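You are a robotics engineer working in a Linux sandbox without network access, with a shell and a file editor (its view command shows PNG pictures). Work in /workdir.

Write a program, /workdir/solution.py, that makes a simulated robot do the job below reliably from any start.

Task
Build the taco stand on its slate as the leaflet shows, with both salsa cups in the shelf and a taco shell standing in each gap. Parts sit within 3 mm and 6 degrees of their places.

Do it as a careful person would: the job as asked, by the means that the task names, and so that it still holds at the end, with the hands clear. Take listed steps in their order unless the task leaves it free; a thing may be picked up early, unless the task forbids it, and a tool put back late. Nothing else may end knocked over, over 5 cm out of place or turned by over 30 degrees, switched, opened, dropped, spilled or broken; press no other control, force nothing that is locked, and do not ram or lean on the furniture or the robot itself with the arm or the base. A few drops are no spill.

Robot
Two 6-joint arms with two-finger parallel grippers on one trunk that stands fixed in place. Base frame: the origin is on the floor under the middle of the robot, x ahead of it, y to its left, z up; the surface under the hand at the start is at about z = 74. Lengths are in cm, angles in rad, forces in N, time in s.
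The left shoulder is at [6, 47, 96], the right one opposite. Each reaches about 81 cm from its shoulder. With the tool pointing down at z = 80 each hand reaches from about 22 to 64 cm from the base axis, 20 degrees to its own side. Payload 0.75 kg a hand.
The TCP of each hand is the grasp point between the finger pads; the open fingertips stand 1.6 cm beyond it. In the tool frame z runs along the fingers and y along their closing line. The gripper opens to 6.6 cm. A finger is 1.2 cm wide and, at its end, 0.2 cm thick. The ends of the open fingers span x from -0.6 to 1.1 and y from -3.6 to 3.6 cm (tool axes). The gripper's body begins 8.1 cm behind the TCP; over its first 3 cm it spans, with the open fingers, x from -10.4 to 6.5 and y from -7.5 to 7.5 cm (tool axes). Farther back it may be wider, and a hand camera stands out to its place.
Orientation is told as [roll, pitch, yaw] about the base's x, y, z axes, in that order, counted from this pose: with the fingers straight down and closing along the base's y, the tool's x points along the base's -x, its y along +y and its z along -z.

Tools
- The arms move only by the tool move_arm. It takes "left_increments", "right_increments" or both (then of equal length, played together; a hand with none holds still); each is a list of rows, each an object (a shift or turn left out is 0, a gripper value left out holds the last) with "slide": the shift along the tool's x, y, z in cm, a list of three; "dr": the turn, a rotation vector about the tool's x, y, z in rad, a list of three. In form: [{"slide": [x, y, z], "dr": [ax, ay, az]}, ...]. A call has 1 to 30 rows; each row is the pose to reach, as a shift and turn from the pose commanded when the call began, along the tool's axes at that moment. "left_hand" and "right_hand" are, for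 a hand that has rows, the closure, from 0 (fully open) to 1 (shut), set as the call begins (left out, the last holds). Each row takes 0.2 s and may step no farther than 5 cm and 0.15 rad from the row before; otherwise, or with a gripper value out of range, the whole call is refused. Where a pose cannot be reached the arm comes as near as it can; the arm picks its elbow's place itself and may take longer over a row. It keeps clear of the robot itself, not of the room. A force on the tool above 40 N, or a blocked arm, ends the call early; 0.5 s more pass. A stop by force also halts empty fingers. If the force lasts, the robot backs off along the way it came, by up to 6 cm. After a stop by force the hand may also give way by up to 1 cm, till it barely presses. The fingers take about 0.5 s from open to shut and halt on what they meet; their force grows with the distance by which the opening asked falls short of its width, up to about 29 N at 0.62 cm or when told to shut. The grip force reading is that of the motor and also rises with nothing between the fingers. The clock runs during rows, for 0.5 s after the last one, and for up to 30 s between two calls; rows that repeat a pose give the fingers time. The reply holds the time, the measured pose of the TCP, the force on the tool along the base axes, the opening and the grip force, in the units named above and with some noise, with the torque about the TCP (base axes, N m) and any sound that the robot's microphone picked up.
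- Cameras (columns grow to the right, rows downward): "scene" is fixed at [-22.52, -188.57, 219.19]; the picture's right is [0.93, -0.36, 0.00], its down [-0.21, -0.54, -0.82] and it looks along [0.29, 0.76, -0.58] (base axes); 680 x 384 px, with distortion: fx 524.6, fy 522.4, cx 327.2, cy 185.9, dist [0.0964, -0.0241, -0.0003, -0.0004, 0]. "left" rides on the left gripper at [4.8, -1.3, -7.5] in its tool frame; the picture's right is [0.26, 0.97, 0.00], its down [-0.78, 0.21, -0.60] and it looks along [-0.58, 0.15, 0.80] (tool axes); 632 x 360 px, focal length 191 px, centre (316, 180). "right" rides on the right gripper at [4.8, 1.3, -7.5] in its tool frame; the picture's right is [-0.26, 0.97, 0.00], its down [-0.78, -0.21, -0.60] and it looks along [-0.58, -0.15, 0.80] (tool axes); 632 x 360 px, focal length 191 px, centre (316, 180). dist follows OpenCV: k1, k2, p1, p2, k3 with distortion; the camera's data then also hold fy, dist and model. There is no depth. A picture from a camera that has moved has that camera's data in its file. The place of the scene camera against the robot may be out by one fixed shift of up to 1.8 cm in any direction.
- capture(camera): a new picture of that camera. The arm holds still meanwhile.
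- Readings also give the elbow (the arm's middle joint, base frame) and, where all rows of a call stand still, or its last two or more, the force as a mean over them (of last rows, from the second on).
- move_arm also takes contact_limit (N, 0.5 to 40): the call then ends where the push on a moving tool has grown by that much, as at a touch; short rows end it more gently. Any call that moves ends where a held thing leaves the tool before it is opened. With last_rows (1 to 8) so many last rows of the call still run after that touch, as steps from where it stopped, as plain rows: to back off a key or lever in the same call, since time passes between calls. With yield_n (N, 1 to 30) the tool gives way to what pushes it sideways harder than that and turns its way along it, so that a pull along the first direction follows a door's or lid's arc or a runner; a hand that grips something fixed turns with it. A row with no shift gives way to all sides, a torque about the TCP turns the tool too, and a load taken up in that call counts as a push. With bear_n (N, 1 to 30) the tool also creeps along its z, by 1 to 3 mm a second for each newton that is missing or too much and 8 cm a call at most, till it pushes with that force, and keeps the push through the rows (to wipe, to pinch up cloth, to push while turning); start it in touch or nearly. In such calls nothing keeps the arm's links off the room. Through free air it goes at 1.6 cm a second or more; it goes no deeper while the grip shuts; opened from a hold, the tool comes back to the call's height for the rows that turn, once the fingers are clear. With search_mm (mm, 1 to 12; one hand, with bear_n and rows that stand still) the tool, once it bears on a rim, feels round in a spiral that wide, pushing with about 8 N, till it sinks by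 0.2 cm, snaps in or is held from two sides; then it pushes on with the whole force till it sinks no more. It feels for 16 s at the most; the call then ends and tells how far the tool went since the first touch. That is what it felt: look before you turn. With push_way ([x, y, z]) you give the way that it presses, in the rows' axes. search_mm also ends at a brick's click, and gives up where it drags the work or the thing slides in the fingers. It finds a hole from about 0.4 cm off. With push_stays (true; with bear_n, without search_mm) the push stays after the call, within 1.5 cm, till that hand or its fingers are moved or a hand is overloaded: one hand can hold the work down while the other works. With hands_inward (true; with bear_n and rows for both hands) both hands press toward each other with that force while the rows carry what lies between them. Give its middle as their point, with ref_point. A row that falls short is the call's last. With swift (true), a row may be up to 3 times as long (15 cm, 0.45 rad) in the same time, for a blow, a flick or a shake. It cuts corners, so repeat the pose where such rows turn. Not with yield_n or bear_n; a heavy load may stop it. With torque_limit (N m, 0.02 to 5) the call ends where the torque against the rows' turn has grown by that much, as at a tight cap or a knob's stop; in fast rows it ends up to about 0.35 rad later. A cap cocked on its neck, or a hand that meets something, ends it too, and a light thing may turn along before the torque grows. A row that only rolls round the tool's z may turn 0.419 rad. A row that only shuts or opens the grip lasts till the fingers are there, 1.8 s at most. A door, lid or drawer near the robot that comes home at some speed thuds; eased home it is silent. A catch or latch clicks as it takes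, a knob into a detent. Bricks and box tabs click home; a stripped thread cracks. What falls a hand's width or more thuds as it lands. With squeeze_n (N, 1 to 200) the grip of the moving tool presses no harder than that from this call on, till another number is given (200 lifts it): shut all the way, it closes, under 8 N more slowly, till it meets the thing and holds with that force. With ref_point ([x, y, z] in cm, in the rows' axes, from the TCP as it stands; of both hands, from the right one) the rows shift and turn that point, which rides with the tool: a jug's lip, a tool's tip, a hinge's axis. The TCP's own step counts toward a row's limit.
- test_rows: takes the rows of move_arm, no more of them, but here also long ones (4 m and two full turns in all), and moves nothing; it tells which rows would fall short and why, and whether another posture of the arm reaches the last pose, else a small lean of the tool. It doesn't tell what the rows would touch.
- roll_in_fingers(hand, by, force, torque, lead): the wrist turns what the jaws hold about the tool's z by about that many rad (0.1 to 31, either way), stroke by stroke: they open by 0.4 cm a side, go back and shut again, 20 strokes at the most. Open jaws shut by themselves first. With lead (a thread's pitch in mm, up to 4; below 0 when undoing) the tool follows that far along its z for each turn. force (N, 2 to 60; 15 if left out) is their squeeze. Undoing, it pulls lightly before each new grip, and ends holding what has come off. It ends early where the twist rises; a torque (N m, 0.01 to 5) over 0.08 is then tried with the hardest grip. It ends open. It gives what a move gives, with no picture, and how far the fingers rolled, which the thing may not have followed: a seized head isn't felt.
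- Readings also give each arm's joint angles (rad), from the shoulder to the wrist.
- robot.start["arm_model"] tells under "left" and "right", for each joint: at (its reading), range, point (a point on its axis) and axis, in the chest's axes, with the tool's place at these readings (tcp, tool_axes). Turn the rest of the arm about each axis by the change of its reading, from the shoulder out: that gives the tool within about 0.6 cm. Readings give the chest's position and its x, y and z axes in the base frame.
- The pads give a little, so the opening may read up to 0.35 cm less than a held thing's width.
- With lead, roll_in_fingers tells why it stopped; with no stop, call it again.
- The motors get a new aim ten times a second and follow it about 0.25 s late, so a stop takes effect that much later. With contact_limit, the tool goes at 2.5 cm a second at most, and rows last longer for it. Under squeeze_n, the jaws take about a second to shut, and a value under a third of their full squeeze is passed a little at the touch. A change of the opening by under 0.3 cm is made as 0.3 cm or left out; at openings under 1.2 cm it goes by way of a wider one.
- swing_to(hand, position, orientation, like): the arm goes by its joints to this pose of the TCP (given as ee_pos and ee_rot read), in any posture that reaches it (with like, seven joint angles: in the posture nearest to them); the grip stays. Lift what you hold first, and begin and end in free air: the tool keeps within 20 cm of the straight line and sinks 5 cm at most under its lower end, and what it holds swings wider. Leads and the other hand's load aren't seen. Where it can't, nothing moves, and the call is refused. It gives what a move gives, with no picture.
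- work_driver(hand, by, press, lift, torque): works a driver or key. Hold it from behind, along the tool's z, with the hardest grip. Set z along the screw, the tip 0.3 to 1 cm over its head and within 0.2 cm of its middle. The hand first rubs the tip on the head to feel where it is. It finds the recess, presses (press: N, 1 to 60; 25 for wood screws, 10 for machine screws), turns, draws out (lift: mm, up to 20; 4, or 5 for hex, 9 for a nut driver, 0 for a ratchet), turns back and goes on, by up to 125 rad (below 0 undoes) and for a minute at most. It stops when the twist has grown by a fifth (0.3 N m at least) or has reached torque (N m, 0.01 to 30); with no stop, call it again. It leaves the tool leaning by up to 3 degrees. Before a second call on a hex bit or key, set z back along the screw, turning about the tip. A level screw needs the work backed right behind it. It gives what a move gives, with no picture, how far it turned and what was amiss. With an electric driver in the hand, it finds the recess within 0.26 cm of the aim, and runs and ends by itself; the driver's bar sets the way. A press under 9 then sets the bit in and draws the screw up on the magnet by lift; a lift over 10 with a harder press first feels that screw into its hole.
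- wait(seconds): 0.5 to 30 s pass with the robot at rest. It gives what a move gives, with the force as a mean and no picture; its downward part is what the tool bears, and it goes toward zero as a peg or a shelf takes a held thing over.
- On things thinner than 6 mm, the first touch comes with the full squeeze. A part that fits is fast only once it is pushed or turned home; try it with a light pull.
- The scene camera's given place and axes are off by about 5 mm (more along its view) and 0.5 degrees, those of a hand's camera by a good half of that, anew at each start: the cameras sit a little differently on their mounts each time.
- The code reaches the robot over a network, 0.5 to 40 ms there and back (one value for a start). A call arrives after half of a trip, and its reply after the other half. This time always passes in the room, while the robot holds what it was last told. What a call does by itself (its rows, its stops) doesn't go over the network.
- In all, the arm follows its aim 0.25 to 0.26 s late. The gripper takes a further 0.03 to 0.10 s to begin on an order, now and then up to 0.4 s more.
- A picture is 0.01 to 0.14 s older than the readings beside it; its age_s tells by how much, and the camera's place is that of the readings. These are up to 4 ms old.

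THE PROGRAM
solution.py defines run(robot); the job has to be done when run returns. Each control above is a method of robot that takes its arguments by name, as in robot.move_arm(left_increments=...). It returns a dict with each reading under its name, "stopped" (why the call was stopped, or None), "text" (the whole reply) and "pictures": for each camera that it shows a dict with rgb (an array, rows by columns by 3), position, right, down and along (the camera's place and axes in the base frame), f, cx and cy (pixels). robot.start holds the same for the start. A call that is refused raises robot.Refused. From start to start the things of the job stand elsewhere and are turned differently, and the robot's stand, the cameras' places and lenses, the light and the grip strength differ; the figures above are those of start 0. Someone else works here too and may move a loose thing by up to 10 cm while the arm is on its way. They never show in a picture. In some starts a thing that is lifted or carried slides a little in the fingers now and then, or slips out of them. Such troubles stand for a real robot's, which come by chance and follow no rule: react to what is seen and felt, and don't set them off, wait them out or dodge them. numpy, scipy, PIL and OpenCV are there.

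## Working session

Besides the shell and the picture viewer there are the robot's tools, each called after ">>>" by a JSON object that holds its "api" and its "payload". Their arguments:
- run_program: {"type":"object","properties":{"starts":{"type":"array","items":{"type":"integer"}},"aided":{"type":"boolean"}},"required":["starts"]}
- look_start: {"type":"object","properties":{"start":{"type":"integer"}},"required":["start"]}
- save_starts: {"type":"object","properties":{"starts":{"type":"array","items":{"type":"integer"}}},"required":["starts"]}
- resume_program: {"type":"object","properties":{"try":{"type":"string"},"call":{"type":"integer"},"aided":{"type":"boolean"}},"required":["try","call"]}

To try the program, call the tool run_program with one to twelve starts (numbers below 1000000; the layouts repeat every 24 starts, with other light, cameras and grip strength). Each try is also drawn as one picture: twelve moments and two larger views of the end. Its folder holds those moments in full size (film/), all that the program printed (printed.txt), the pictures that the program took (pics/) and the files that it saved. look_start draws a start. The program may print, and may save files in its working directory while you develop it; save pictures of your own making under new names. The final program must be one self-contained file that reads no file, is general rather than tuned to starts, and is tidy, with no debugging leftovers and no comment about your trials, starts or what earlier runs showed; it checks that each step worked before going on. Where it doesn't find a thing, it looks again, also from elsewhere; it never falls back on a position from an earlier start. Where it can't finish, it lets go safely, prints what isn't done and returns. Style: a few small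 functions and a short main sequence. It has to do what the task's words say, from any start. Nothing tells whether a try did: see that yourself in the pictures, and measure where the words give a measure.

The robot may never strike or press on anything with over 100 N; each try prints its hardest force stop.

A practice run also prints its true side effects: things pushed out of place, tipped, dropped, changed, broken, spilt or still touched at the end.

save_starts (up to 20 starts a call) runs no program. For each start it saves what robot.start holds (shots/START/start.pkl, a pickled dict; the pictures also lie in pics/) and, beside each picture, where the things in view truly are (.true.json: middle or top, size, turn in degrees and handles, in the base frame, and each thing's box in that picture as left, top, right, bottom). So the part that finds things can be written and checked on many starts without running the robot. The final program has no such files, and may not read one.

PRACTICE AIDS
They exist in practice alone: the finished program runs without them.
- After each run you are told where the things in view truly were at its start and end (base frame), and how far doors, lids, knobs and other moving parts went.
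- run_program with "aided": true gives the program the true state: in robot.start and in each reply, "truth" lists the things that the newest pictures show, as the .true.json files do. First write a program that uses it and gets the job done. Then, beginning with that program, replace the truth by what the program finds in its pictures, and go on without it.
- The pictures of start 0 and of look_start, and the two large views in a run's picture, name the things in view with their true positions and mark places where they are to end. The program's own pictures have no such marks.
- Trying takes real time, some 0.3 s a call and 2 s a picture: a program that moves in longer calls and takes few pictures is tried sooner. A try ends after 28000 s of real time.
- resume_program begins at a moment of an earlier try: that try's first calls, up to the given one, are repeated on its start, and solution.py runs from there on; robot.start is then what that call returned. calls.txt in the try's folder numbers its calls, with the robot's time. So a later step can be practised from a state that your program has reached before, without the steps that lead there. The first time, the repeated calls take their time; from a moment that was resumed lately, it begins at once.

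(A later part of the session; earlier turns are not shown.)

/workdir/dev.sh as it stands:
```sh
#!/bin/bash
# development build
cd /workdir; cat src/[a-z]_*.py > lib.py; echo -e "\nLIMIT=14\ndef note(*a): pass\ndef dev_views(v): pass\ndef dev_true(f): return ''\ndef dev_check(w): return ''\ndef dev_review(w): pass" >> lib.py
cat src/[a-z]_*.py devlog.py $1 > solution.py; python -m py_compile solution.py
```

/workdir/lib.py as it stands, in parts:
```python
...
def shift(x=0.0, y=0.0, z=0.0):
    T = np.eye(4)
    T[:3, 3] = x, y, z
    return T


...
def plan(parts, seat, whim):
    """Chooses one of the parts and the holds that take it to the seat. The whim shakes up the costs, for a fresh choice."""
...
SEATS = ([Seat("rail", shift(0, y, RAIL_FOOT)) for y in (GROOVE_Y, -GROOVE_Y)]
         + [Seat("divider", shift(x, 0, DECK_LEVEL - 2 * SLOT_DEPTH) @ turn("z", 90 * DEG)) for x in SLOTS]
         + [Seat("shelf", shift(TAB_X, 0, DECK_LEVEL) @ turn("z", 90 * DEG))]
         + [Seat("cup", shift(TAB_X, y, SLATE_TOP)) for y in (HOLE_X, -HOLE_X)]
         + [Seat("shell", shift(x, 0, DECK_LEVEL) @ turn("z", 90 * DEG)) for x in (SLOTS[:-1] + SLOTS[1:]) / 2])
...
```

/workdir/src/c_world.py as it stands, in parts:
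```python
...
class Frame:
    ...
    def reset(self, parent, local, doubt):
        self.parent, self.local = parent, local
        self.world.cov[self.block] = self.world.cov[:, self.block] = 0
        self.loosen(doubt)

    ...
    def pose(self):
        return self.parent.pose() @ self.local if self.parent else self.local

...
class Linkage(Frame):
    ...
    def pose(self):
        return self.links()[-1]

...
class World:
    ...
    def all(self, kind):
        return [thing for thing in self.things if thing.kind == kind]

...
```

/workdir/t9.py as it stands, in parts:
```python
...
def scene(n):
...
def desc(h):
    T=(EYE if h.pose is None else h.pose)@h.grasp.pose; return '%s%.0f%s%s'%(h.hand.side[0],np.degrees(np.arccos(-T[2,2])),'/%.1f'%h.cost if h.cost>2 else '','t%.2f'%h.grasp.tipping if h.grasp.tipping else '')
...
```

```bash
cd /workdir && cat src/e_hand.py src/c_world.py
```

```text
# ---------------------------------------------------------------- moving an arm

JOINT_DOUBT = np.diag(np.square(np.array([1.2, 1.2, 1.2, 2.0, 1.5, 2.0]) * DEG))
BASE_DOUBT = spread(0.3, 0.3, 0.3, 0.3, 0.3, 0.2)
POSTURE_DOUBT = spread(0.12, 0.12, 0.1, 0.3, 0.3, 0.3)
MOUNT_DOUBT = spread(0.3, 0.3, 0.3, 0.3, 0.3, 0.3)
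PLAY_DOUBT = spread(0.02, 0.02, 0.02, 0.05, 0.05, 0.05)
COMFORT = np.array([0.3, 0.3, 0.65, 0.4, 0.35, 0.4])
Grasp = namedtuple("Grasp", "pose width cost tipping plunge leeway", defaults=[0, 0, 0, np.inf])


class Room:
    """What a hand has to keep clear of."""

    def __init__(self, things, hulls=()):
        self.hulls = [(DECK, EYE), *hulls]
        self.clouds = [apply(T, hull.points) for hull, T in self.hulls] + [thing.points() for thing in things]
        self.low, self.high = (np.array([end(cloud, 0) for cloud in self.clouds]) for end in (np.min, np.max))

    def clearance(self, hulls, least=2.5):
        for hull, T in hulls:
            corners = apply(T, hull.corners)
            least = min(least, corners[:, 2].min() - TABLE_Z)
            reach = max(least, 0)
            for k in np.flatnonzero(np.all((self.low < corners.max(0) + reach) & (self.high > corners.min(0) - reach), 1)):
                least = min(least, hull.distance(apply(inverse(T), self.clouds[k])).min())
                if k < len(self.hulls):
                    least = min(least, self.hulls[k][0].distance(apply(inverse(self.hulls[k][1]), corners)).min())
        return least


class Hand:
    """One arm. It is steered joint by joint, with a lead that makes up for friction and sag."""

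    def __init__(self, robot, world, side):
        self.robot, self.world, self.side, self.load, self.grasp = robot, world, side, None, None
        base = Frame(world, None, shift(*SHOULDERS[side]), BASE_DOUBT)
        floor = Frame(world, base, shift(*-SHOULDERS[side]), np.zeros((6, 6)))
        self.linkage = Linkage(world, floor, side, JOINT_DOUBT)
        self.tool = Frame(world, self.linkage, EYE, POSTURE_DOUBT)
        self.camera = Frame(world, self.tool, MOUNTS[side], MOUNT_DOUBT)
        self.home = shift(33, 0.8 * SHOULDERS[side][1], 102) @ turn("y", -0.3) @ TOOL_DOWN
        self.read(robot.start)
        self.command, self.bias = self.joints.copy(), np.zeros(6)
        self.command[1] = np.pi - self.command[2] - self.command[4]
        world.hands.append(self)

    @property
    def joints(self):
        return self.linkage.reading

    @property
    def other(self):
        return next(hand for hand in self.world.hands if hand is not self)

    def read(self, reply):
        self.assume(solve_joints(self.side, tool_reading(reply, self.side)), reply[self.side + "_gripper_width"])
        self.reply = reply
        self.force = np.array(reply[self.side + "_wrist_force"])  # dev

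    def assume(self, joints, opening):
        """Takes on new readings. What was learnt about the last posture fades with the way moved."""
        self.tool.fade(np.exp(-norm(joints - self.joints) / 0.5), POSTURE_DOUBT)
        self.linkage.reading, self.opening = joints, opening

    def solve(self, tool):
        nominal = inverse(self.linkage.parent.pose()) @ tool @ inverse(self.tool.local)
        return solve_joints(self.side, nominal) - self.linkage.offsets

    def tool_at(self, joints):
        return self.linkage.links(joints)[-1] @ self.tool.local

    def strain(self, tool, slack=0.08):
        """Grows as a pose comes near the ends of the joints' ranges, and is infinite without that much slack."""
        joints = self.solve(tool)
        room = np.minimum(joints - JOINT_LOW, JOINT_HIGH - joints)
        return np.where(room.min(-1) > slack, 2 * np.sum((1 - room / COMFORT).clip(0) ** 2, -1), np.inf)

    def within_reach(self, tool):
        """The pose, drawn in toward the shoulder if need be."""
        inward = unit((SHOULDERS[self.side] - tool[:3, 3]) * [1, 1, 0])
        while self.solve(tool)[2] < JOINT_LOW[2] + 0.05:
            tool = shift(*0.3 * inward) @ tool
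        return tool

    def hulls(self, joints=None, opening=None):
        links = self.linkage.links(joints)
        opening = self.opening if opening is None else opening
        return gripper_hulls(links[-1] @ self.tool.local, opening) + [(FOREARM_HULL, links[2])]

    def bulk(self, joints=None):
        """The hulls of the arm and of what it holds."""
        return self.hulls(joints) + ([(self.load.shape.hull, self.tool_at(joints) @ self.load.local)] if self.load else [])

    def present_grasp(self):
        return Grasp(inverse(self.load.local), self.grasp.width)

    def spans(self, grasp):
        """Whether the shut jaws stand as far apart as this grasp needs."""
        slack = 0.3 + 0.04 * grasp.width
        return max(grasp.width - slack - 0.15, 0.06) < self.opening < grasp.width + slack

    def send(self, commands, **options):
        """Plays joint commands as rows, thirty to a call."""
        for first in range(0, len(commands), 30):
            origin = inverse(link_frames(self.side, self.command)[-1])
            twists = [to_twist(origin @ link_frames(self.side, c)[-1]) for c in commands[first:first + 30]]
            rows = [{"slide": t[:3].tolist(), "dr": t[3:].tolist()} for t in twists]
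            try:
                reply = self.robot.move_arm(**{self.side + "_increments": rows}, **options)
            except self.robot.Refused as refusal:
                raise Trouble(f"a move of the {self.side} arm was refused: {refusal}")
            self.command = commands[first:first + 30][-1]
            for hand in self.world.hands:
                hand.read(reply)
            if reply["stopped"]:
                self.command = self.joints.copy()
                raise Trouble(f"the {self.side} arm was stopped: {reply['stopped']}")
            if norm(self.command - self.joints) > 0.25:
                raise Trouble(f"the {self.side} arm does not follow")

    def led(self, joints, ways):
        """The command that brings the joints there, coming from these directions."""
        sag, friction = joint_lags(self.side, joints)
        return joints + self.bias + sag + ways * friction

    def rows_between(self, start, end, step):
        ends = [link_frames(self.side, joints)[-1] for joints in np.linspace(start, end, 5)]
        twists = np.array([to_twist(inverse(a) @ b) for a, b in zip(ends, ends[1:])])
        count = 4.2 * max(norm(twists[:, :3]).max() / step, norm(twists[:, 3:]).max() / min(0.14, 0.1 * step))
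        return list(np.linspace(start, end, int(count) + 2)[1:])

    def follow(self, path, step, free=True):
        """Goes through joint waypoints in rows of at most `step` cm. In free air it ends at ease, so as not to creep."""
        ways, last, commands = np.zeros(6), self.joints, [self.command]
        for joints in path:
            moving = abs(joints - last) > 0.04 * DEG
            ways, start, last = np.where(moving, np.sign(joints - last), ways), last, np.where(moving, joints, last)
            rows = self.rows_between(self.led(start, ways), self.led(last, ways), step)
            commands += self.rows_between(commands[-1], rows[0], 4.5) + rows[1:]
        if step > 0.5 and len(rows) > 1:
            commands[-1:] = [rows[-2] + share * (rows[-1] - rows[-2]) for share in (0.6, 0.9, 1)]
        self.send(commands[1:] + ([commands[-1]] * 2 + [self.led(last, 0)] if free else []))
        if free:
            self.bias += 0.25 * np.clip(last - self.joints, -0.5 * DEG, 0.5 * DEG) * abs(ways)

    def glide(self, poses, step=1.0, free=True):
        """Moves the tool in straight lines."""
        path, start = [], self.tool.pose()
        for goal in poses:
            count = int(distance_between(start, goal) / 2) + 1
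            path += [self.solve(blend(start, goal, (k + 1) / count)) for k in range(count)]
            start = goal
        if np.any((np.array(path) < JOINT_LOW - 0.08) | (np.array(path) > JOINT_HIGH + 0.06)):
            raise Trouble(f"the {self.side} arm cannot reach there")
        self.follow(path, step, free)

    def nudged(self, joints, points, offset):
        """Joints that shift these points by a small offset without the shoulder's lift, which sticks the most."""
        motions = self.linkage.motions()[:, [0, 2, 3, 4, 5]]
        J = np.concatenate([adjoint(shift(*-point))[:3] @ motions for point in points])
        return joints + np.insert(np.linalg.solve(J.T @ J + 2 * np.eye(5), J.T @ np.tile(offset, len(points))), 1, 0)

    def settle(self, goal, tolerance, step=1.0):
        for _ in range(4):
            self.glide([goal], step)
            if distance_between(self.tool.pose(), goal) + 6 * angle_between(self.tool.pose(), goal) < tolerance:
                return

    def ease(self):
        self.send(self.rows_between(self.command, self.led(self.joints, 0), 2))

    def grip(self, opening, squeeze=200):
        self.send([self.command] * (6 if opening == 0 else 1), squeeze_n=squeeze,
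                  **{self.side + "_hand": float(np.clip(1 - opening / FULL_OPENING, 0, 1))})

    def room(self):
        return Room(self.world.without(self.load, self.other.load), self.other.bulk())

    def passable(self, room, route):
        """Whether the arm keeps its distance along a route. Near its ends less will do."""
        path = [route[0]] + [row for a, b in zip(route, route[1:]) for row in self.rows_between(a, b, 2.0)]
        first, last = (0.75 * room.clearance(self.bulk(joints)) - 0.1 for joints in (path[0], path[-1]))
        order = sorted(range(len(path)), key=lambda k: (k % 4, k))
        return all(room.clearance(self.bulk(path[k])) > min(1.8, first + 0.3 * k, last + 0.3 * (len(path) - 1 - k)) for k in order)

    def routes(self, goal):
        start, end = self.tool.pose(), self.solve(goal)
        yield [end]
        for height in (4, 9, 15):
            over = [self.solve(self.within_reach(shift(z=height) @ pose)) for pose in (start, goal)]
            yield from ([over[0], end], [over[1], end], [*over, end], [over[0], self.solve(self.home), over[1], end])
        random = np.random.default_rng(0)
        for _ in range(60):
            yield [(self.joints + end) / 2 + random.normal([0, -0.3, 0.2, 0, 0, 0], 0.35), end]

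    def travel(self, goal):
        """Takes the tool to a far goal by a way that is free."""
        if distance_between(self.tool.pose(), goal) < 1.5 and angle_between(self.tool.pose(), goal) < 0.05:
            return
        room = self.room()
        for route in self.routes(goal):
            if np.all((np.array(route) > JOINT_LOW) & (np.array(route) < JOINT_HIGH)) and self.passable(room, [self.joints] + route):
                return self.follow(route, 2.5 if self.load else 3.5)
        raise Trouble(f"the {self.side} arm has no free way")

    def photograph(self):
        return View(self, self.robot.capture(camera=self.side)["pictures"][self.side])

    def aimed(self, eye, target, roll=0.0):
        """The tool pose in which the camera at `eye` sees the target clear of the fingers."""
        ahead = unit(np.subtract(target, eye))
        level = unit(np.array([ahead[0] + 0.5, ahead[1], 0]))
        right = unit(np.cross(level + [0, 0, 1], ahead))
        camera = pose_of(np.c_[right, np.cross(ahead, right), ahead], eye) @ turn("z", roll) @ turn("x", -30 * DEG)
        return camera @ inverse(self.camera.local)


# ---------------------------------------------------------------- what is known about the room

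class Frame:
    """An uncertain pose that rides on a parent frame. It takes six places in the world's covariance."""

    def __init__(self, world, parent, local, doubt):
        self.world, self.block = world, slice(len(world.cov), len(world.cov) + 6)
        world.cov = np.pad(world.cov, (0, 6))
        world.frames.append(self)
        self.reset(parent, local, doubt)

    def reset(self, parent, local, doubt):
        self.parent, self.local = parent, local
        self.world.cov[self.block] = self.world.cov[:, self.block] = 0
        self.loosen(doubt)

    def attach(self, parent, doubt):
        self.reset(parent, (inverse(parent.pose()) if parent else EYE) @ self.pose(), doubt)

    def loosen(self, doubt, axes=None):
        """Adds a doubt, told in the frame's own axes or in these."""
        A = np.eye(6) if axes is None else adjoint(inverse(self.pose()) @ axes)
        self.world.cov[self.block, self.block] += A @ doubt @ A.T

    def fade(self, keep, doubt):
        self.local = blend(EYE, self.local, keep)
        self.world.cov[self.block] *= keep
        self.world.cov[:, self.block] *= keep
        self.loosen((1 - keep ** 2) * doubt)

    def pose(self):
        return self.parent.pose() @ self.local if self.parent else self.local

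    def motions(self):
        return adjoint(self.pose())

    def jacobian(self):
        J = self.parent.jacobian() if self.parent else np.zeros((6, len(self.world.cov)))
        J[:, self.block] = self.motions()
        return J

    def correct(self, step):
        self.local = self.local @ from_twist(step)


class Linkage(Frame):
    """An arm's six joints: what they read, and by how much they truly differ from that."""

    def __init__(self, world, base, side, doubt):
        super().__init__(world, base, EYE, doubt)
        self.side, self.reading, self.offsets = side, np.zeros(6), np.zeros(6)

    def links(self, joints=None):
        joints = self.reading if joints is None else joints
        return [self.parent.pose() @ frame for frame in link_frames(self.side, joints + self.offsets)]

    def pose(self):
        return self.links()[-1]

    def motions(self):
        links = np.array(self.links())
        axes = links[range(6), :3, JOINT_AXES]
        return np.c_[np.cross(links[:, :3, 3], axes), axes].T

    def correct(self, step):
        self.offsets = self.offsets + step


class Thing(Frame):
    def __init__(self, world, kind, parent, local, doubt):
        super().__init__(world, parent, local, doubt)
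        self.kind, self.shape, self.seat = kind, SHAPES[kind], None
        world.things.append(self)

    def body(self):
        return self.shape, self.pose()

    def points(self):
        return apply(self.pose(), self.shape.points)

    def middle(self):
        return apply(self.pose(), self.shape.middle)

    def unsettle(self, doubt):
        """Adds a doubt that is told in the room's axes, about the point under the thing's middle."""
        self.loosen(doubt, shift(*self.middle()[:2], self.points()[:, 2].min()))


class World:
    def __init__(self):
        self.cov, self.frames, self.things, self.hands, self.slate = np.zeros((0, 0)), [], [], [], None
        self.last_known, self.at_work = {}, None

    def all(self, kind):
        return [thing for thing in self.things if thing.kind == kind]

    def without(self, *things):
        return [thing for thing in self.things if thing not in things]

    def riders(self, support):
        return [thing for thing in self.things if thing.parent is support]

    def forget(self, thing):
        self.things, self.last_known[thing.kind] = self.without(thing), thing.pose()

    def relation(self, frame, other):
        """How the frame moves against the other one with each unknown, and the covariance of that."""
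        G = adjoint(inverse(frame.pose())) @ (frame.jacobian() - other.jacobian())
        return G, G @ self.cov @ G.T

    def absorb(self, G, doubt, twist, information):
        """Kalman update with a relation that was found to be off by the twist."""
        cross = self.cov @ G.T
        step = cross @ np.linalg.solve(doubt, twist)
        self.cov -= cross @ np.linalg.solve(np.eye(6) + information @ doubt, information) @ cross.T
        self.cov = (self.cov + self.cov.T) / 2
        for frame in self.frames:
            frame.correct(step[frame.block])
```

```bash
cd /workdir && export OMP_NUM_THREADS=1 && cat > t21.py <<'E'
# re-pick of seated cups and shells with everything else in place
from t9 import *
for n in eval(sys.argv[1]):
    w,H,slate=scene(n); out=[]; P=[]
    for seat in SEATS:
        t=[t for t in w.all(seat.kind) if t.parent is not slate][0]; t.reset(slate,seat.local,np.zeros((6,6))); P.append((t,seat))
    for t,seat in P[8:]:
        t.reset(slate,shift(0.25,0,0)@seat.local,np.zeros((6,6)))
        R=plan([t],slate.pose()@seat.local,0)
        out.append(seat.kind[0]+':'+(''.join(('>' if m is not None else '=' if k else '')+desc(h) for k,(h,m) in enumerate(R))+' w%.1f'%R[0][0].grasp.width if R else 'NONE'))
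        t.reset(slate,seat.local,np.zeros((6,6)))
    print(n,*out,flush=True)
E
(python t21.py "range(0,12)" > tmp/t9a.txt 2>&1 &  python t21.py "range(12,24)" > tmp/t9b.txt 2>&1; wait); cat tmp/t9a.txt tmp/t9b.txt | cut -c1-220
```

```text
0 c:r0=r0 w4.2 c:r0=r0 w4.2 s:l17=l17 w0.2 s:l31/3.0=l31/3.2 w0.2 s:l31/3.0=l31/3.2 w0.2 s:r7=r7 w0.2
1 c:r52=r52 w4.2 c:r15=r15 w4.2 s:l7=l7 w0.2 s:l31/3.1=l31/3.3 w0.2 s:l31/3.0=l31/3.2 w0.2 s:r31=r31 w0.2
2 c:r30=r30 w4.2 c:r0=r0 w4.2 s:l17=l17 w0.2 s:r31/3.1=r31/3.3 w0.2 s:r31/3.0=r31/3.2 w0.2 s:r17=r17 w0.2
3 c:r30=r30 w4.2 c:r0=r0 w4.2 s:l17=l17 w0.2 s:l31/3.1=l31/3.3 w0.2 s:r31/3.0=r31/3.2 w0.2 s:r17=r17 w0.2
4 c:r15=r15 w4.2 c:r0=r0 w4.2 s:l17=l17 w0.2 s:l31/3.0=l31/3.2 w0.2 s:l31/3.1=l31/3.3 w0.2 s:r17=r17 w0.2
5 c:r0=r0 w4.2 c:r0=r0 w4.2 s:l7=l7 w0.2 s:l31/3.0=l31/3.2 w0.2 s:l31/3.0=l31/3.2 w0.2 s:r7=r7 w0.2
6 c:r15=r15 w4.2 c:r0=r0 w4.2 s:l17=l17 w0.2 s:l31/3.1=l31/3.3 w0.2 s:l31/3.0=l31/3.2 w0.2 s:r17=r17 w0.2
7 c:r15=r15 w4.2 c:r0=r0 w4.2 s:l17=l17 w0.2 s:l31/3.0=l31/3.2 w0.2 s:l31/3.0=l31/3.2 w0.2 s:r17=r17 w0.2
8 c:r15=r15 w4.2 c:r0=r0 w4.2 s:l7=l7 w0.2 s:l31/3.5=l31/3.8 w0.2 s:l31/3.2=l31/3.4 w0.2 s:l17=l17 w0.2
9 c:r30=r30 w4.2 c:r0=r0 w4.2 s:l17=l17 w0.2 s:l31/3.0=l31/3.2 w0.2 s:l43/3.6=l43/3.3 w0.2 s:r17=r17 w0.2
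10 c:r30=r30 w4.2 c:r0=r0 w4.2 s:l7=l7 w0.2 s:l31/3.0=l31/3.2 w0.2 s:l31/3.0=l31/3.2 w0.2 s:r17=r17 w0.2
11 c:r30=r30 w4.2 c:r0=r0 w4.2 s:l17=l17 w0.2 s:l31/3.0=l31/3.2 w0.2 s:l31/3.0=l31/3.2 w0.2 s:r17=r17 w0.2
12 c:r30=r30 w4.2 c:r0=r0 w4.2 s:l17=l17 w0.2 s:r43/3.5=r43/3.2 w0.2 s:r31/3.0=r31/3.2 w0.2 s:r17=r17 w0.2
13 c:r15=r15 w4.2 c:r0=r0 w4.2 s:l17=l17 w0.2 s:l31/3.0=l31/3.2 w0.2 s:l31/3.0=l31/3.2 w0.2 s:r17=r17 w0.2
14 c:r0=r0 w4.2 c:r0=r0 w4.2 s:l17=l17 w0.2 s:l31/3.0=l31/3.3 w0.2 s:r31/3.0=r31/3.2 w0.2 s:r7=r7 w0.2
15 c:r0=r0 w4.2 c:r0=r0 w4.2 s:l7=l7 w0.2 s:l31/3.0=l31/3.2 w0.2 s:l31/3.0=l31/3.2 w0.2 s:r7=r7 w0.2
16 c:r0=r0 w4.2 c:r0=r0 w4.2 s:l17=l17 w0.2 s:l31/3.0=l31/3.2 w0.2 s:r31/3.0=r31/3.2 w0.2 s:r7=r7 w0.2
17 c:r30=r30 w4.2 c:r0=r0 w4.2 s:l7=l7 w0.2 s:l31/3.0=l31/3.2 w0.2 s:l31/3.0=l31/3.2 w0.2 s:r17=r17 w0.2
18 c:r30=r30 w4.2 c:r0=r0 w4.2 s:l17=l17 w0.2 s:l31/3.0=l31/3.2 w0.2 s:r43/3.4=r43/3.2 w0.2 s:r17=r17 w0.2
19 c:r42=r42 w4.2 c:r15=r15 w4.2 s:l17=l17 w0.2 s:r43/3.6=r43/3.4 w0.2 s:r31/3.2=r31/3.4 w0.2 s:r17=r17 w0.2
20 c:r30=r30 w4.2 c:r0=r0 w4.2 s:l17=l17 w0.2 s:l31/3.0=l31/3.2 w0.2 s:l31/3.0=l31/3.2 w0.2 s:r17=r17 w0.2
21 c:r15=r15 w4.2 c:r0=r0 w4.2 s:l7=l7 w0.2 s:l31/3.1=l31/3.4 w0.2 s:l31/3.0=l31/3.2 w0.2 s:r17=r17 w0.2
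22 c:r30=r30 w4.2 c:r15=r15 w4.2 s:l17=l17 w0.2 s:l31/3.0=l31/3.2 w0.2 s:l31/3.0=l31/3.2 w0.2 s:r31=r31 w0.2
23 c:r0=r0 w4.2 c:r0=r0 w4.2 s:l43=l43 w0.2 s:r43/3.5=r43/3.2 w0.2 s:r31/3.0=r31/3.2 w0.2 s:r7=r7 w0.2
```

```bash
cd /workdir && ./dev.sh
```

```text
(no output)
```

>>> {"api": "run_program", "payload": {"starts": [95,166,94,164,131,159,139,145], "aided": true}}

```text
start 95: the program ran to its end; ended at 1636 s after 939 calls; force stops 0; side effects: none; picture: runs/026_start95/film.png
truly, at the start (base frame, cm): slate base middle [52.7, -15.0, 74.8], turned 77.0 degrees; slotted rail middle [29.0, -11.0, 76.7], turned -73.0 degrees; slotted rail middle [33.0, -9.8, 76.7], turned -73.0 degrees; green divider middle [53.6, 25.4, 78.0], turned -26.0 degrees; green divider middle [51.9, 22.0, 78.0], turned -26.0 degrees; green divider middle [50.2, 18.6, 78.0], turned -26.0 degrees; green divider middle [48.6, 15.2, 78.0], turned -26.0 degrees; green divider middle [46.9, 11.8, 78.0], turned -26.0 degrees; red cup shelf middle [35.9, 13.5, 75.6], turned -6.0 degrees; salsa cup middle [44.3, -36.8, 76.5], turned 80.0 degrees; salsa cup middle [25.7, -37.1, 76.5], turned 54.0 degrees; taco shell middle [30.4, -51.9, 77.1], turned -118.0 degrees; taco shell middle [55.7, -38.3, 77.1], turned -102.0 degrees; taco shell middle [50.6, -47.6, 77.1], turned -77.0 degrees; taco shell middle [57.0, -63.9, 77.1], turned -52.0 degrees; shelf rest middle [35.9, 13.5, 74.6], turned -96.0 degrees
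truly, at the end (base frame, cm): slate base middle [52.7, -15.0, 74.8], turned 77.0 degrees; slotted rail middle [54.9, -15.5, 76.9], turned -103.0 degrees; slotted rail middle [50.6, -14.5, 76.9], turned -103.0 degrees; green divider middle [53.6, -11.5, 79.0], turned 167.0 degrees; green divider middle [51.5, -20.4, 79.0], turned 167.0 degrees; green divider middle [55.7, -2.5, 79.0], turned -13.0 degrees; red cup shelf middle [50.3, -25.5, 78.6], turned -103.0 degrees; salsa cup middle [55.5, -26.8, 78.1], turned -19.0 degrees; salsa cup middle [45.1, -24.3, 78.1], turned 51.0 degrees; taco shell middle [54.2, -9.2, 81.3], turned 77.0 degrees; taco shell middle [53.1, -13.8, 81.3], turned 77.0 degrees; taco shell middle [52.1, -18.2, 81.3], turned 77.0 degrees; taco shell middle [55.1, -4.8, 81.3], turned -104.0 degrees; shelf rest middle [35.9, 13.5, 74.6], turned -96.0 degrees; divider rack middle [50.0, 18.2, 74.8], turned -117.0 degrees; rail rack middle [31.1, -10.4, 74.8], turned 17.0 degrees
Setback: the shell is not where it was
r0.06 r0.04 d0.12 d0.06 d0.09 d0.08 d0.08 s0.04 c0.10 c0.05 s0.05 s0.18 s0.13 s0.14
The taco stand is built.
calls 940 wall 2746 sim 1636 done 14

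start 166: the program ran to its end; ended at 1255 s after 712 calls; force stops 0; side effects: none; picture: runs/026_start166/film.png
truly, at the start (base frame, cm): slate base middle [56.4, 0.6, 74.8], turned -98.0 degrees; slotted rail middle [34.0, -0.9, 76.7], turned -80.0 degrees; slotted rail middle [38.2, -0.2, 76.7], turned -80.0 degrees; green divider middle [60.1, 41.9, 78.0], turned 17.0 degrees; green divider middle [61.2, 38.3, 78.0], turned 17.0 degrees; green divider middle [62.4, 34.7, 78.0], turned 17.0 degrees; green divider middle [63.5, 31.0, 78.0], turned 17.0 degrees; green divider middle [64.6, 27.4, 78.0], turned 17.0 degrees; red cup shelf middle [46.7, 33.6, 75.6], turned 4.0 degrees; salsa cup middle [42.5, -24.4, 76.5], turned -24.0 degrees; salsa cup middle [48.9, -20.8, 76.5], turned 90.0 degrees; taco shell middle [60.6, -33.9, 77.1], turned -86.0 degrees; taco shell middle [63.2, -27.4, 77.1], turned -87.0 degrees; taco shell middle [45.6, -39.9, 77.1], turned -131.0 degrees; taco shell middle [61.6, -48.9, 77.1], turned 18.0 degrees; rail rack middle [36.1, -0.5, 74.8], turned 10.0 degrees
truly, at the end (base frame, cm): slate base middle [56.4, 0.6, 74.8], turned -98.0 degrees; slotted rail middle [54.2, 1.0, 76.9], turned -98.0 degrees; slotted rail middle [58.6, 0.4, 76.9], turned -98.0 degrees; green divider middle [55.6, -4.9, 79.0], turned 172.0 degrees; green divider middle [56.3, -0.4, 79.0], turned -8.0 degrees; green divider middle [56.9, 4.2, 79.0], turned -8.0 degrees; green divider middle [58.2, 13.3, 79.0], turned -8.0 degrees; green divider middle [57.6, 8.7, 79.0], turned -8.0 degrees; red cup shelf middle [54.9, -10.1, 78.6], turned -99.0 degrees; salsa cup middle [60.0, -11.0, 78.1], turned 34.0 degrees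; salsa cup middle [49.6, -9.2, 78.1], turned -129.0 degrees; taco shell middle [55.9, -2.6, 81.3], turned -100.0 degrees; taco shell middle [57.2, 6.3, 81.3], turned 80.0 degrees; taco shell middle [57.7, 10.9, 81.3], turned 81.0 degrees; taco shell middle [56.5, 1.9, 81.3], turned 82.0 degrees; shelf rest middle [46.6, 33.6, 74.6], turned -85.0 degrees
r0.11 r0.10 d0.03 d0.06 d0.04 d0.04 d0.05 s0.01 c0.24 c0.16 s0.19 s0.15 s0.08 s0.08
The taco stand is built.
calls 713 wall 2103 sim 1255 done 14

start 94: the program ran to its end; ended at 1423 s after 825 calls; force stops 0; side effects: none; picture: runs/026_start94/film.png
truly, at the start (base frame, cm): slate base middle [56.4, 0.6, 74.8], turned -98.0 degrees; slotted rail middle [34.0, -0.9, 76.7], turned -80.0 degrees; slotted rail middle [38.2, -0.2, 76.7], turned -80.0 degrees; green divider middle [60.1, 41.9, 78.0], turned 17.0 degrees; green divider middle [61.2, 38.3, 78.0], turned 17.0 degrees; green divider middle [62.4, 34.7, 78.0], turned 17.0 degrees; green divider middle [63.5, 31.0, 78.0], turned 17.0 degrees; green divider middle [64.6, 27.4, 78.0], turned 17.0 degrees; red cup shelf middle [46.7, 33.6, 75.6], turned 4.0 degrees; salsa cup middle [42.5, -24.4, 76.5], turned -24.0 degrees; salsa cup middle [48.9, -20.8, 76.5], turned 90.0 degrees; taco shell middle [60.6, -33.9, 77.1], turned -86.0 degrees; taco shell middle [63.2, -27.4, 77.1], turned -87.0 degrees; taco shell middle [45.6, -39.9, 77.1], turned -131.0 degrees; taco shell middle [61.6, -48.9, 77.1], turned 18.0 degrees; rail rack middle [36.1, -0.5, 74.8], turned 10.0 degrees
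truly, at the end (base frame, cm): slate base middle [56.4, 0.6, 74.8], turned -98.0 degrees; slotted rail middle [54.2, 0.9, 76.9], turned -98.0 degrees; slotted rail middle [58.6, 0.3, 76.9], turned -98.0 degrees; green divider middle [55.6, -4.9, 79.0], turned 172.0 degrees; green divider middle [56.2, -0.3, 79.0], turned -8.0 degrees; green divider middle [56.9, 4.2, 79.0], turned -8.0 degrees; green divider middle [58.2, 13.3, 79.0], turned -8.0 degrees; green divider middle [57.5, 8.8, 79.0], turned -8.0 degrees; red cup shelf middle [54.8, -10.1, 78.6], turned -98.0 degrees; salsa cup middle [59.9, -10.9, 78.1], turned -122.0 degrees; salsa cup middle [49.5, -9.5, 78.1], turned 145.0 degrees; taco shell middle [55.9, -2.7, 81.3], turned -98.0 degrees; taco shell middle [56.5, 1.9, 81.3], turned 81.0 degrees; taco shell middle [57.7, 11.0, 81.3], turned 81.0 degrees; taco shell middle [57.2, 6.3, 81.3], turned -99.0 degrees; shelf rest middle [46.6, 33.6, 74.6], turned -86.0 degrees
r0.02 r0.02 d0.03 d0.09 d0.04 d0.11 d0.05 s0.10 c0.28 c0.20 s0.16 s0.15 s0.08 s0.06
The taco stand is built.
calls 826 wall 2518 sim 1423 done 14

start 164: the program ran to its end; ended at 1244 s after 718 calls; force stops 0; side effects: none; picture: runs/026_start164/film.png
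truly, at the start (base frame, cm): slate base middle [51.1, -2.2, 74.8], turned -91.0 degrees; slotted rail middle [28.5, -1.4, 76.7], turned -84.0 degrees; slotted rail middle [32.6, -0.9, 76.7], turned -84.0 degrees; green divider middle [59.8, 36.2, 78.0], turned 2.0 degrees; green divider middle [59.9, 32.4, 78.0], turned 2.0 degrees; green divider middle [60.0, 28.6, 78.0], turned 2.0 degrees; green divider middle [60.1, 24.8, 78.0], turned 2.0 degrees; green divider middle [60.2, 21.0, 78.0], turned 2.0 degrees; red cup shelf middle [47.4, 29.5, 75.6], turned 14.0 degrees; salsa cup middle [37.9, -22.6, 76.5], turned -24.0 degrees; salsa cup middle [33.1, -30.8, 76.5], turned 165.0 degrees; taco shell middle [64.6, -25.9, 77.1], turned 75.0 degrees; taco shell middle [31.9, -45.3, 77.1], turned -176.0 degrees; taco shell middle [64.4, -38.3, 77.1], turned -51.0 degrees; taco shell middle [48.8, -48.1, 77.1], turned 52.0 degrees; rail rack middle [30.6, -1.1, 74.8], turned 6.0 degrees
truly, at the end (base frame, cm): slate base middle [51.1, -2.2, 74.8], turned -91.0 degrees; slotted rail middle [48.9, -2.1, 76.9], turned -91.0 degrees; slotted rail middle [53.3, -2.2, 76.9], turned -91.0 degrees; green divider middle [51.4, 10.6, 79.0], turned -1.0 degrees; green divider middle [51.0, -7.7, 79.0], turned 179.0 degrees; green divider middle [51.1, -3.2, 79.0], turned -1.0 degrees; green divider middle [51.2, 1.4, 79.0], turned -1.0 degrees; green divider middle [51.3, 6.0, 79.0], turned -1.0 degrees; red cup shelf middle [50.9, -13.0, 78.6], turned -92.0 degrees; salsa cup middle [56.1, -13.1, 78.1], turned 48.0 degrees; salsa cup middle [45.5, -12.7, 78.1], turned -87.0 degrees; taco shell middle [51.1, -5.4, 81.3], turned 89.0 degrees; taco shell middle [51.3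, 8.3, 81.3], turned 88.0 degrees; taco shell middle [51.3, 3.7, 81.3], turned -90.0 degrees; taco shell middle [51.0, -0.9, 81.3], turned -91.0 degrees; shelf rest middle [47.2, 29.5, 74.6], turned -75.0 degrees
Setback: the left arm was stopped: stopped in row 5 (left hand): the held thing left the tool; the commanded pose is now the measured one
r0.04 r0.06 d0.08 d0.06 d0.04 d0.02 d0.10 s0.01 c0.14 c0.23 s0.03 s0.10 s0.12 s0.12
The taco stand is built.
calls 719 wall 2093 sim 1244 done 14

start 131: the program ran to its end; ended at 1248 s after 703 calls; force stops 0; side effects: none; picture: runs/026_start131/film.png
truly, at the start (base frame, cm): slate base middle [52.5, 1.0, 74.8], turned -90.0 degrees; slotted rail middle [30.1, -1.3, 76.7], turned -97.0 degrees; slotted rail middle [34.3, -1.8, 76.7], turned -97.0 degrees; green divider middle [52.5, 36.8, 78.0], turned 5.0 degrees; green divider middle [52.8, 33.0, 78.0], turned 5.0 degrees; green divider middle [53.1, 29.2, 78.0], turned 5.0 degrees; green divider middle [53.5, 25.4, 78.0], turned 5.0 degrees; green divider middle [53.8, 21.6, 78.0], turned 5.0 degrees; red cup shelf middle [38.2, 24.0, 75.6], turned 6.0 degrees; salsa cup middle [45.9, -46.5, 76.5], turned -31.0 degrees; salsa cup middle [45.2, -34.0, 76.5], turned 7.0 degrees; taco shell middle [44.1, -22.5, 77.1], turned -96.0 degrees; taco shell middle [63.0, -28.1, 77.1], turned -93.0 degrees; taco shell middle [34.6, -34.6, 77.1], turned 10.0 degrees; taco shell middle [56.2, -48.8, 77.1], turned -162.0 degrees; shelf rest middle [38.2, 24.0, 74.6], turned -84.0 degrees
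truly, at the end (base frame, cm): slate base middle [52.5, 1.0, 74.8], turned -90.0 degrees; slotted rail middle [50.3, 1.0, 76.9], turned -90.0 degrees; slotted rail middle [54.7, 0.9, 76.9], turned -90.0 degrees; green divider middle [52.6, 13.8, 79.0], turned 179.0 degrees; green divider middle [52.6, 9.2, 79.0], turned 180.0 degrees; green divider middle [52.5, -4.6, 79.0], turned 180.0 degrees; green divider middle [52.5, 0.0, 79.0], turned 0.0 degrees; green divider middle [52.5, 4.6, 79.0], turned 0.0 degrees; red cup shelf middle [52.5, -9.9, 78.6], turned -92.0 degrees; salsa cup middle [47.1, -9.7, 78.1], turned -119.0 degrees; salsa cup middle [57.8, -10.0, 78.1], turned -86.0 degrees; taco shell middle [52.6, 6.9, 81.3], turned 90.0 degrees; taco shell middle [52.5, -2.3, 81.3], turned -91.0 degrees; taco shell middle [52.5, 11.3, 81.3], turned 90.0 degrees; taco shell middle [52.5, 2.3, 81.3], turned -91.0 degrees; shelf rest middle [38.3, 24.0, 74.6], turned -84.0 degrees
Setback: the shell is not where it was
r0.10 r0.00 d0.10 d0.10 d0.00 d0.00 d0.00 s0.10 c0.20 c0.13 s0.20 s0.10 s0.02 s0.02
The taco stand is built.
calls 704 wall 2082 sim 1248 done 14

start 159: the program ran to its end; ended at 1231 s after 689 calls; force stops 0; side effects: none; picture: runs/026_start159/film.png
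truly, at the start (base frame, cm): slate base middle [44.9, -2.3, 74.8], turned -91.0 degrees; slotted rail middle [23.9, -0.9, 76.7], turned -96.0 degrees; slotted rail middle [28.1, -1.3, 76.7], turned -96.0 degrees; green divider middle [49.0, 34.2, 78.0], turned -6.0 degrees; green divider middle [48.6, 30.4, 78.0], turned -6.0 degrees; green divider middle [48.2, 26.6, 78.0], turned -6.0 degrees; green divider middle [47.8, 22.9, 78.0], turned -6.0 degrees; green divider middle [47.4, 19.1, 78.0], turned -6.0 degrees; red cup shelf middle [32.8, 25.6, 75.6], turned 20.0 degrees; salsa cup middle [35.8, -31.3, 76.5], turned 65.0 degrees; salsa cup middle [27.0, -39.2, 76.5], turned -118.0 degrees; taco shell middle [45.1, -24.3, 77.1], turned -98.0 degrees; taco shell middle [49.3, -35.6, 77.1], turned -107.0 degrees; taco shell middle [26.7, -23.7, 77.1], turned 152.0 degrees; taco shell middle [60.3, -50.9, 77.1], turned -111.0 degrees; shelf rest middle [32.8, 25.6, 74.6], turned -70.0 degrees
truly, at the end (base frame, cm): slate base middle [44.9, -2.3, 74.8], turned -91.0 degrees; slotted rail middle [42.7, -2.4, 76.9], turned -91.0 degrees; slotted rail middle [47.1, -2.4, 76.9], turned -91.0 degrees; green divider middle [45.2, 10.4, 79.0], turned -1.0 degrees; green divider middle [44.7, -8.0, 79.0], turned 179.0 degrees; red cup shelf middle [44.7, -13.2, 78.6], turned -91.0 degrees; salsa cup middle [39.4, -13.1, 78.1], turned 166.0 degrees; salsa cup middle [50.0, -13.2, 78.1], turned 145.0 degrees; taco shell middle [44.9, 3.5, 81.3], turned 89.0 degrees; taco shell middle [44.8, -5.6, 81.3], turned 89.0 degrees; taco shell middle [45.2, 8.0, 81.3], turned -91.0 degrees; taco shell middle [45.1, -1.0, 81.3], turned -91.0 degrees; shelf rest middle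 [32.8, 25.6, 74.6], turned -70.0 degrees; divider rack middle [48.2, 26.5, 74.8], turned -96.0 degrees
Setback: the cup is not where it was
Setback: no way to hold the cup reaches its place
r0.06 r0.14 d0.12 d0.11 d0.11 d0.10 d0.14 s0.10 c0.05 c0.10 s0.23 s0.14 s0.18 s0.05
The taco stand is built.
calls 690 wall 2122 sim 1231 done 14

start 139: the program ran to its end; ended at 1431 s after 815 calls; force stops 0; side effects: none; picture: runs/026_start139/film.png
truly, at the start (base frame, cm): slate base middle [56.0, -4.2, 74.8], turned 105.0 degrees; slotted rail middle [33.5, -1.1, 76.7], turned -76.0 degrees; slotted rail middle [37.5, -0.1, 76.7], turned -76.0 degrees; green divider middle [58.9, 33.4, 78.0], turned -7.0 degrees; green divider middle [58.5, 29.6, 78.0], turned -7.0 degrees; green divider middle [58.0, 25.8, 78.0], turned -7.0 degrees; green divider middle [57.6, 22.0, 78.0], turned -7.0 degrees; green divider middle [57.2, 18.3, 78.0], turned -7.0 degrees; red cup shelf middle [39.9, 23.4, 75.6], turned 7.0 degrees; salsa cup middle [30.0, -19.6, 76.5], turned 78.0 degrees; salsa cup middle [49.3, -37.5, 76.5], turned 124.0 degrees; taco shell middle [48.1, -27.4, 77.1], turned -71.0 degrees; taco shell middle [65.1, -31.1, 77.1], turned 118.0 degrees; taco shell middle [34.7, -35.1, 77.1], turned 10.0 degrees; taco shell middle [60.8, -49.1, 77.1], turned -49.0 degrees; rail rack middle [35.5, -0.6, 74.8], turned 14.0 degrees
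truly, at the end (base frame, cm): slate base middle [56.0, -4.2, 74.8], turned 105.0 degrees; slotted rail middle [53.8, -4.7, 76.9], turned -75.0 degrees; slotted rail middle [58.1, -3.6, 76.9], turned -75.0 degrees; green divider middle [52.6, 8.2, 79.0], turned 15.0 degrees; green divider middle [57.5, -9.6, 79.0], turned -165.0 degrees; green divider middle [56.2, -5.1, 79.0], turned -165.0 degrees; green divider middle [55.0, -0.7, 79.0], turned -165.0 degrees; green divider middle [53.8, 3.7, 79.0], turned 15.0 degrees; red cup shelf middle [58.8, -14.6, 78.6], turned -76.0 degrees; salsa cup middle [63.9, -13.3, 78.1], turned 12.0 degrees; salsa cup middle [53.7, -16.0, 78.1], turned -114.0 degrees; taco shell middle [57.0, -7.4, 81.3], turned -75.0 degrees; taco shell middle [55.6, -2.9, 81.3], turned 105.0 degrees; taco shell middle [53.2, 5.9, 81.3], turned 105.0 degrees; taco shell middle [54.3, 1.6, 81.3], turned -75.0 degrees; shelf rest middle [39.8, 23.4, 74.6], turned -82.0 degrees
Setback: the cup is not where it was
r0.04 r0.10 d0.09 d0.08 d0.07 d0.09 d0.05 s0.03 c0.07 c0.06 s0.09 s0.20 s0.08 s0.15
The taco stand is built.
calls 816 wall 2511 sim 1431 done 13

start 145: the program ran to its end; ended at 1166 s after 659 calls; force stops 0; side effects: none; picture: runs/026_start145/film.png
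truly, at the start (base frame, cm): slate base middle [50.6, 7.6, 74.8], turned -87.0 degrees; slotted rail middle [28.4, 3.6, 76.7], turned -93.0 degrees; slotted rail middle [32.5, 3.4, 76.7], turned -93.0 degrees; green divider middle [57.5, 44.7, 78.0], turned 3.0 degrees; green divider middle [57.7, 40.9, 78.0], turned 3.0 degrees; green divider middle [57.9, 37.2, 78.0], turned 3.0 degrees; green divider middle [58.1, 33.4, 78.0], turned 3.0 degrees; green divider middle [58.3, 29.6, 78.0], turned 3.0 degrees; red cup shelf middle [34.2, 30.7, 75.6], turned -17.0 degrees; salsa cup middle [42.6, -44.8, 76.5], turned -81.0 degrees; salsa cup middle [38.2, -29.2, 76.5], turned 167.0 degrees; taco shell middle [69.9, -15.7, 77.1], turned 48.0 degrees; taco shell middle [34.8, -17.9, 77.1], turned 91.0 degrees; taco shell middle [50.5, -22.0, 77.1], turned 177.0 degrees; taco shell middle [66.8, -39.6, 77.1], turned 174.0 degrees; rail rack middle [30.5, 3.5, 74.8], turned -3.0 degrees
truly, at the end (base frame, cm): slate base middle [50.6, 7.6, 74.8], turned -87.0 degrees; slotted rail middle [48.4, 7.5, 76.9], turned -87.0 degrees; slotted rail middle [52.8, 7.7, 76.9], turned -87.0 degrees; green divider middle [50.0, 20.4, 79.0], turned 3.0 degrees; green divider middle [50.3, 15.8, 79.0], turned -177.0 degrees; green divider middle [50.5, 11.2, 79.0], turned 3.0 degrees; green divider middle [50.9, 2.0, 79.0], turned 3.0 degrees; green divider middle [50.7, 6.6, 79.0], turned 3.0 degrees; red cup shelf middle [51.1, -3.2, 78.6], turned 93.0 degrees; salsa cup middle [56.5, -2.9, 78.1], turned 70.0 degrees; salsa cup middle [45.9, -3.4, 78.1], turned -40.0 degrees; taco shell middle [50.8, 4.3, 81.3], turned 92.0 degrees; taco shell middle [50.3, 13.5, 81.3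], turned -88.0 degrees; taco shell middle [50.1, 18.0, 81.3], turned -89.0 degrees; taco shell middle [50.6, 8.9, 81.3], turned -89.0 degrees; shelf rest middle [34.3, 30.7, 74.6], turned -108.0 degrees
r0.02 r0.02 d0.07 d0.13 d0.09 d0.05 d0.01 s0.07 c0.05 c0.09 s0.10 s0.02 s0.07 s0.03
The taco stand is built.
calls 660 wall 2041 sim 1166 done 14
```

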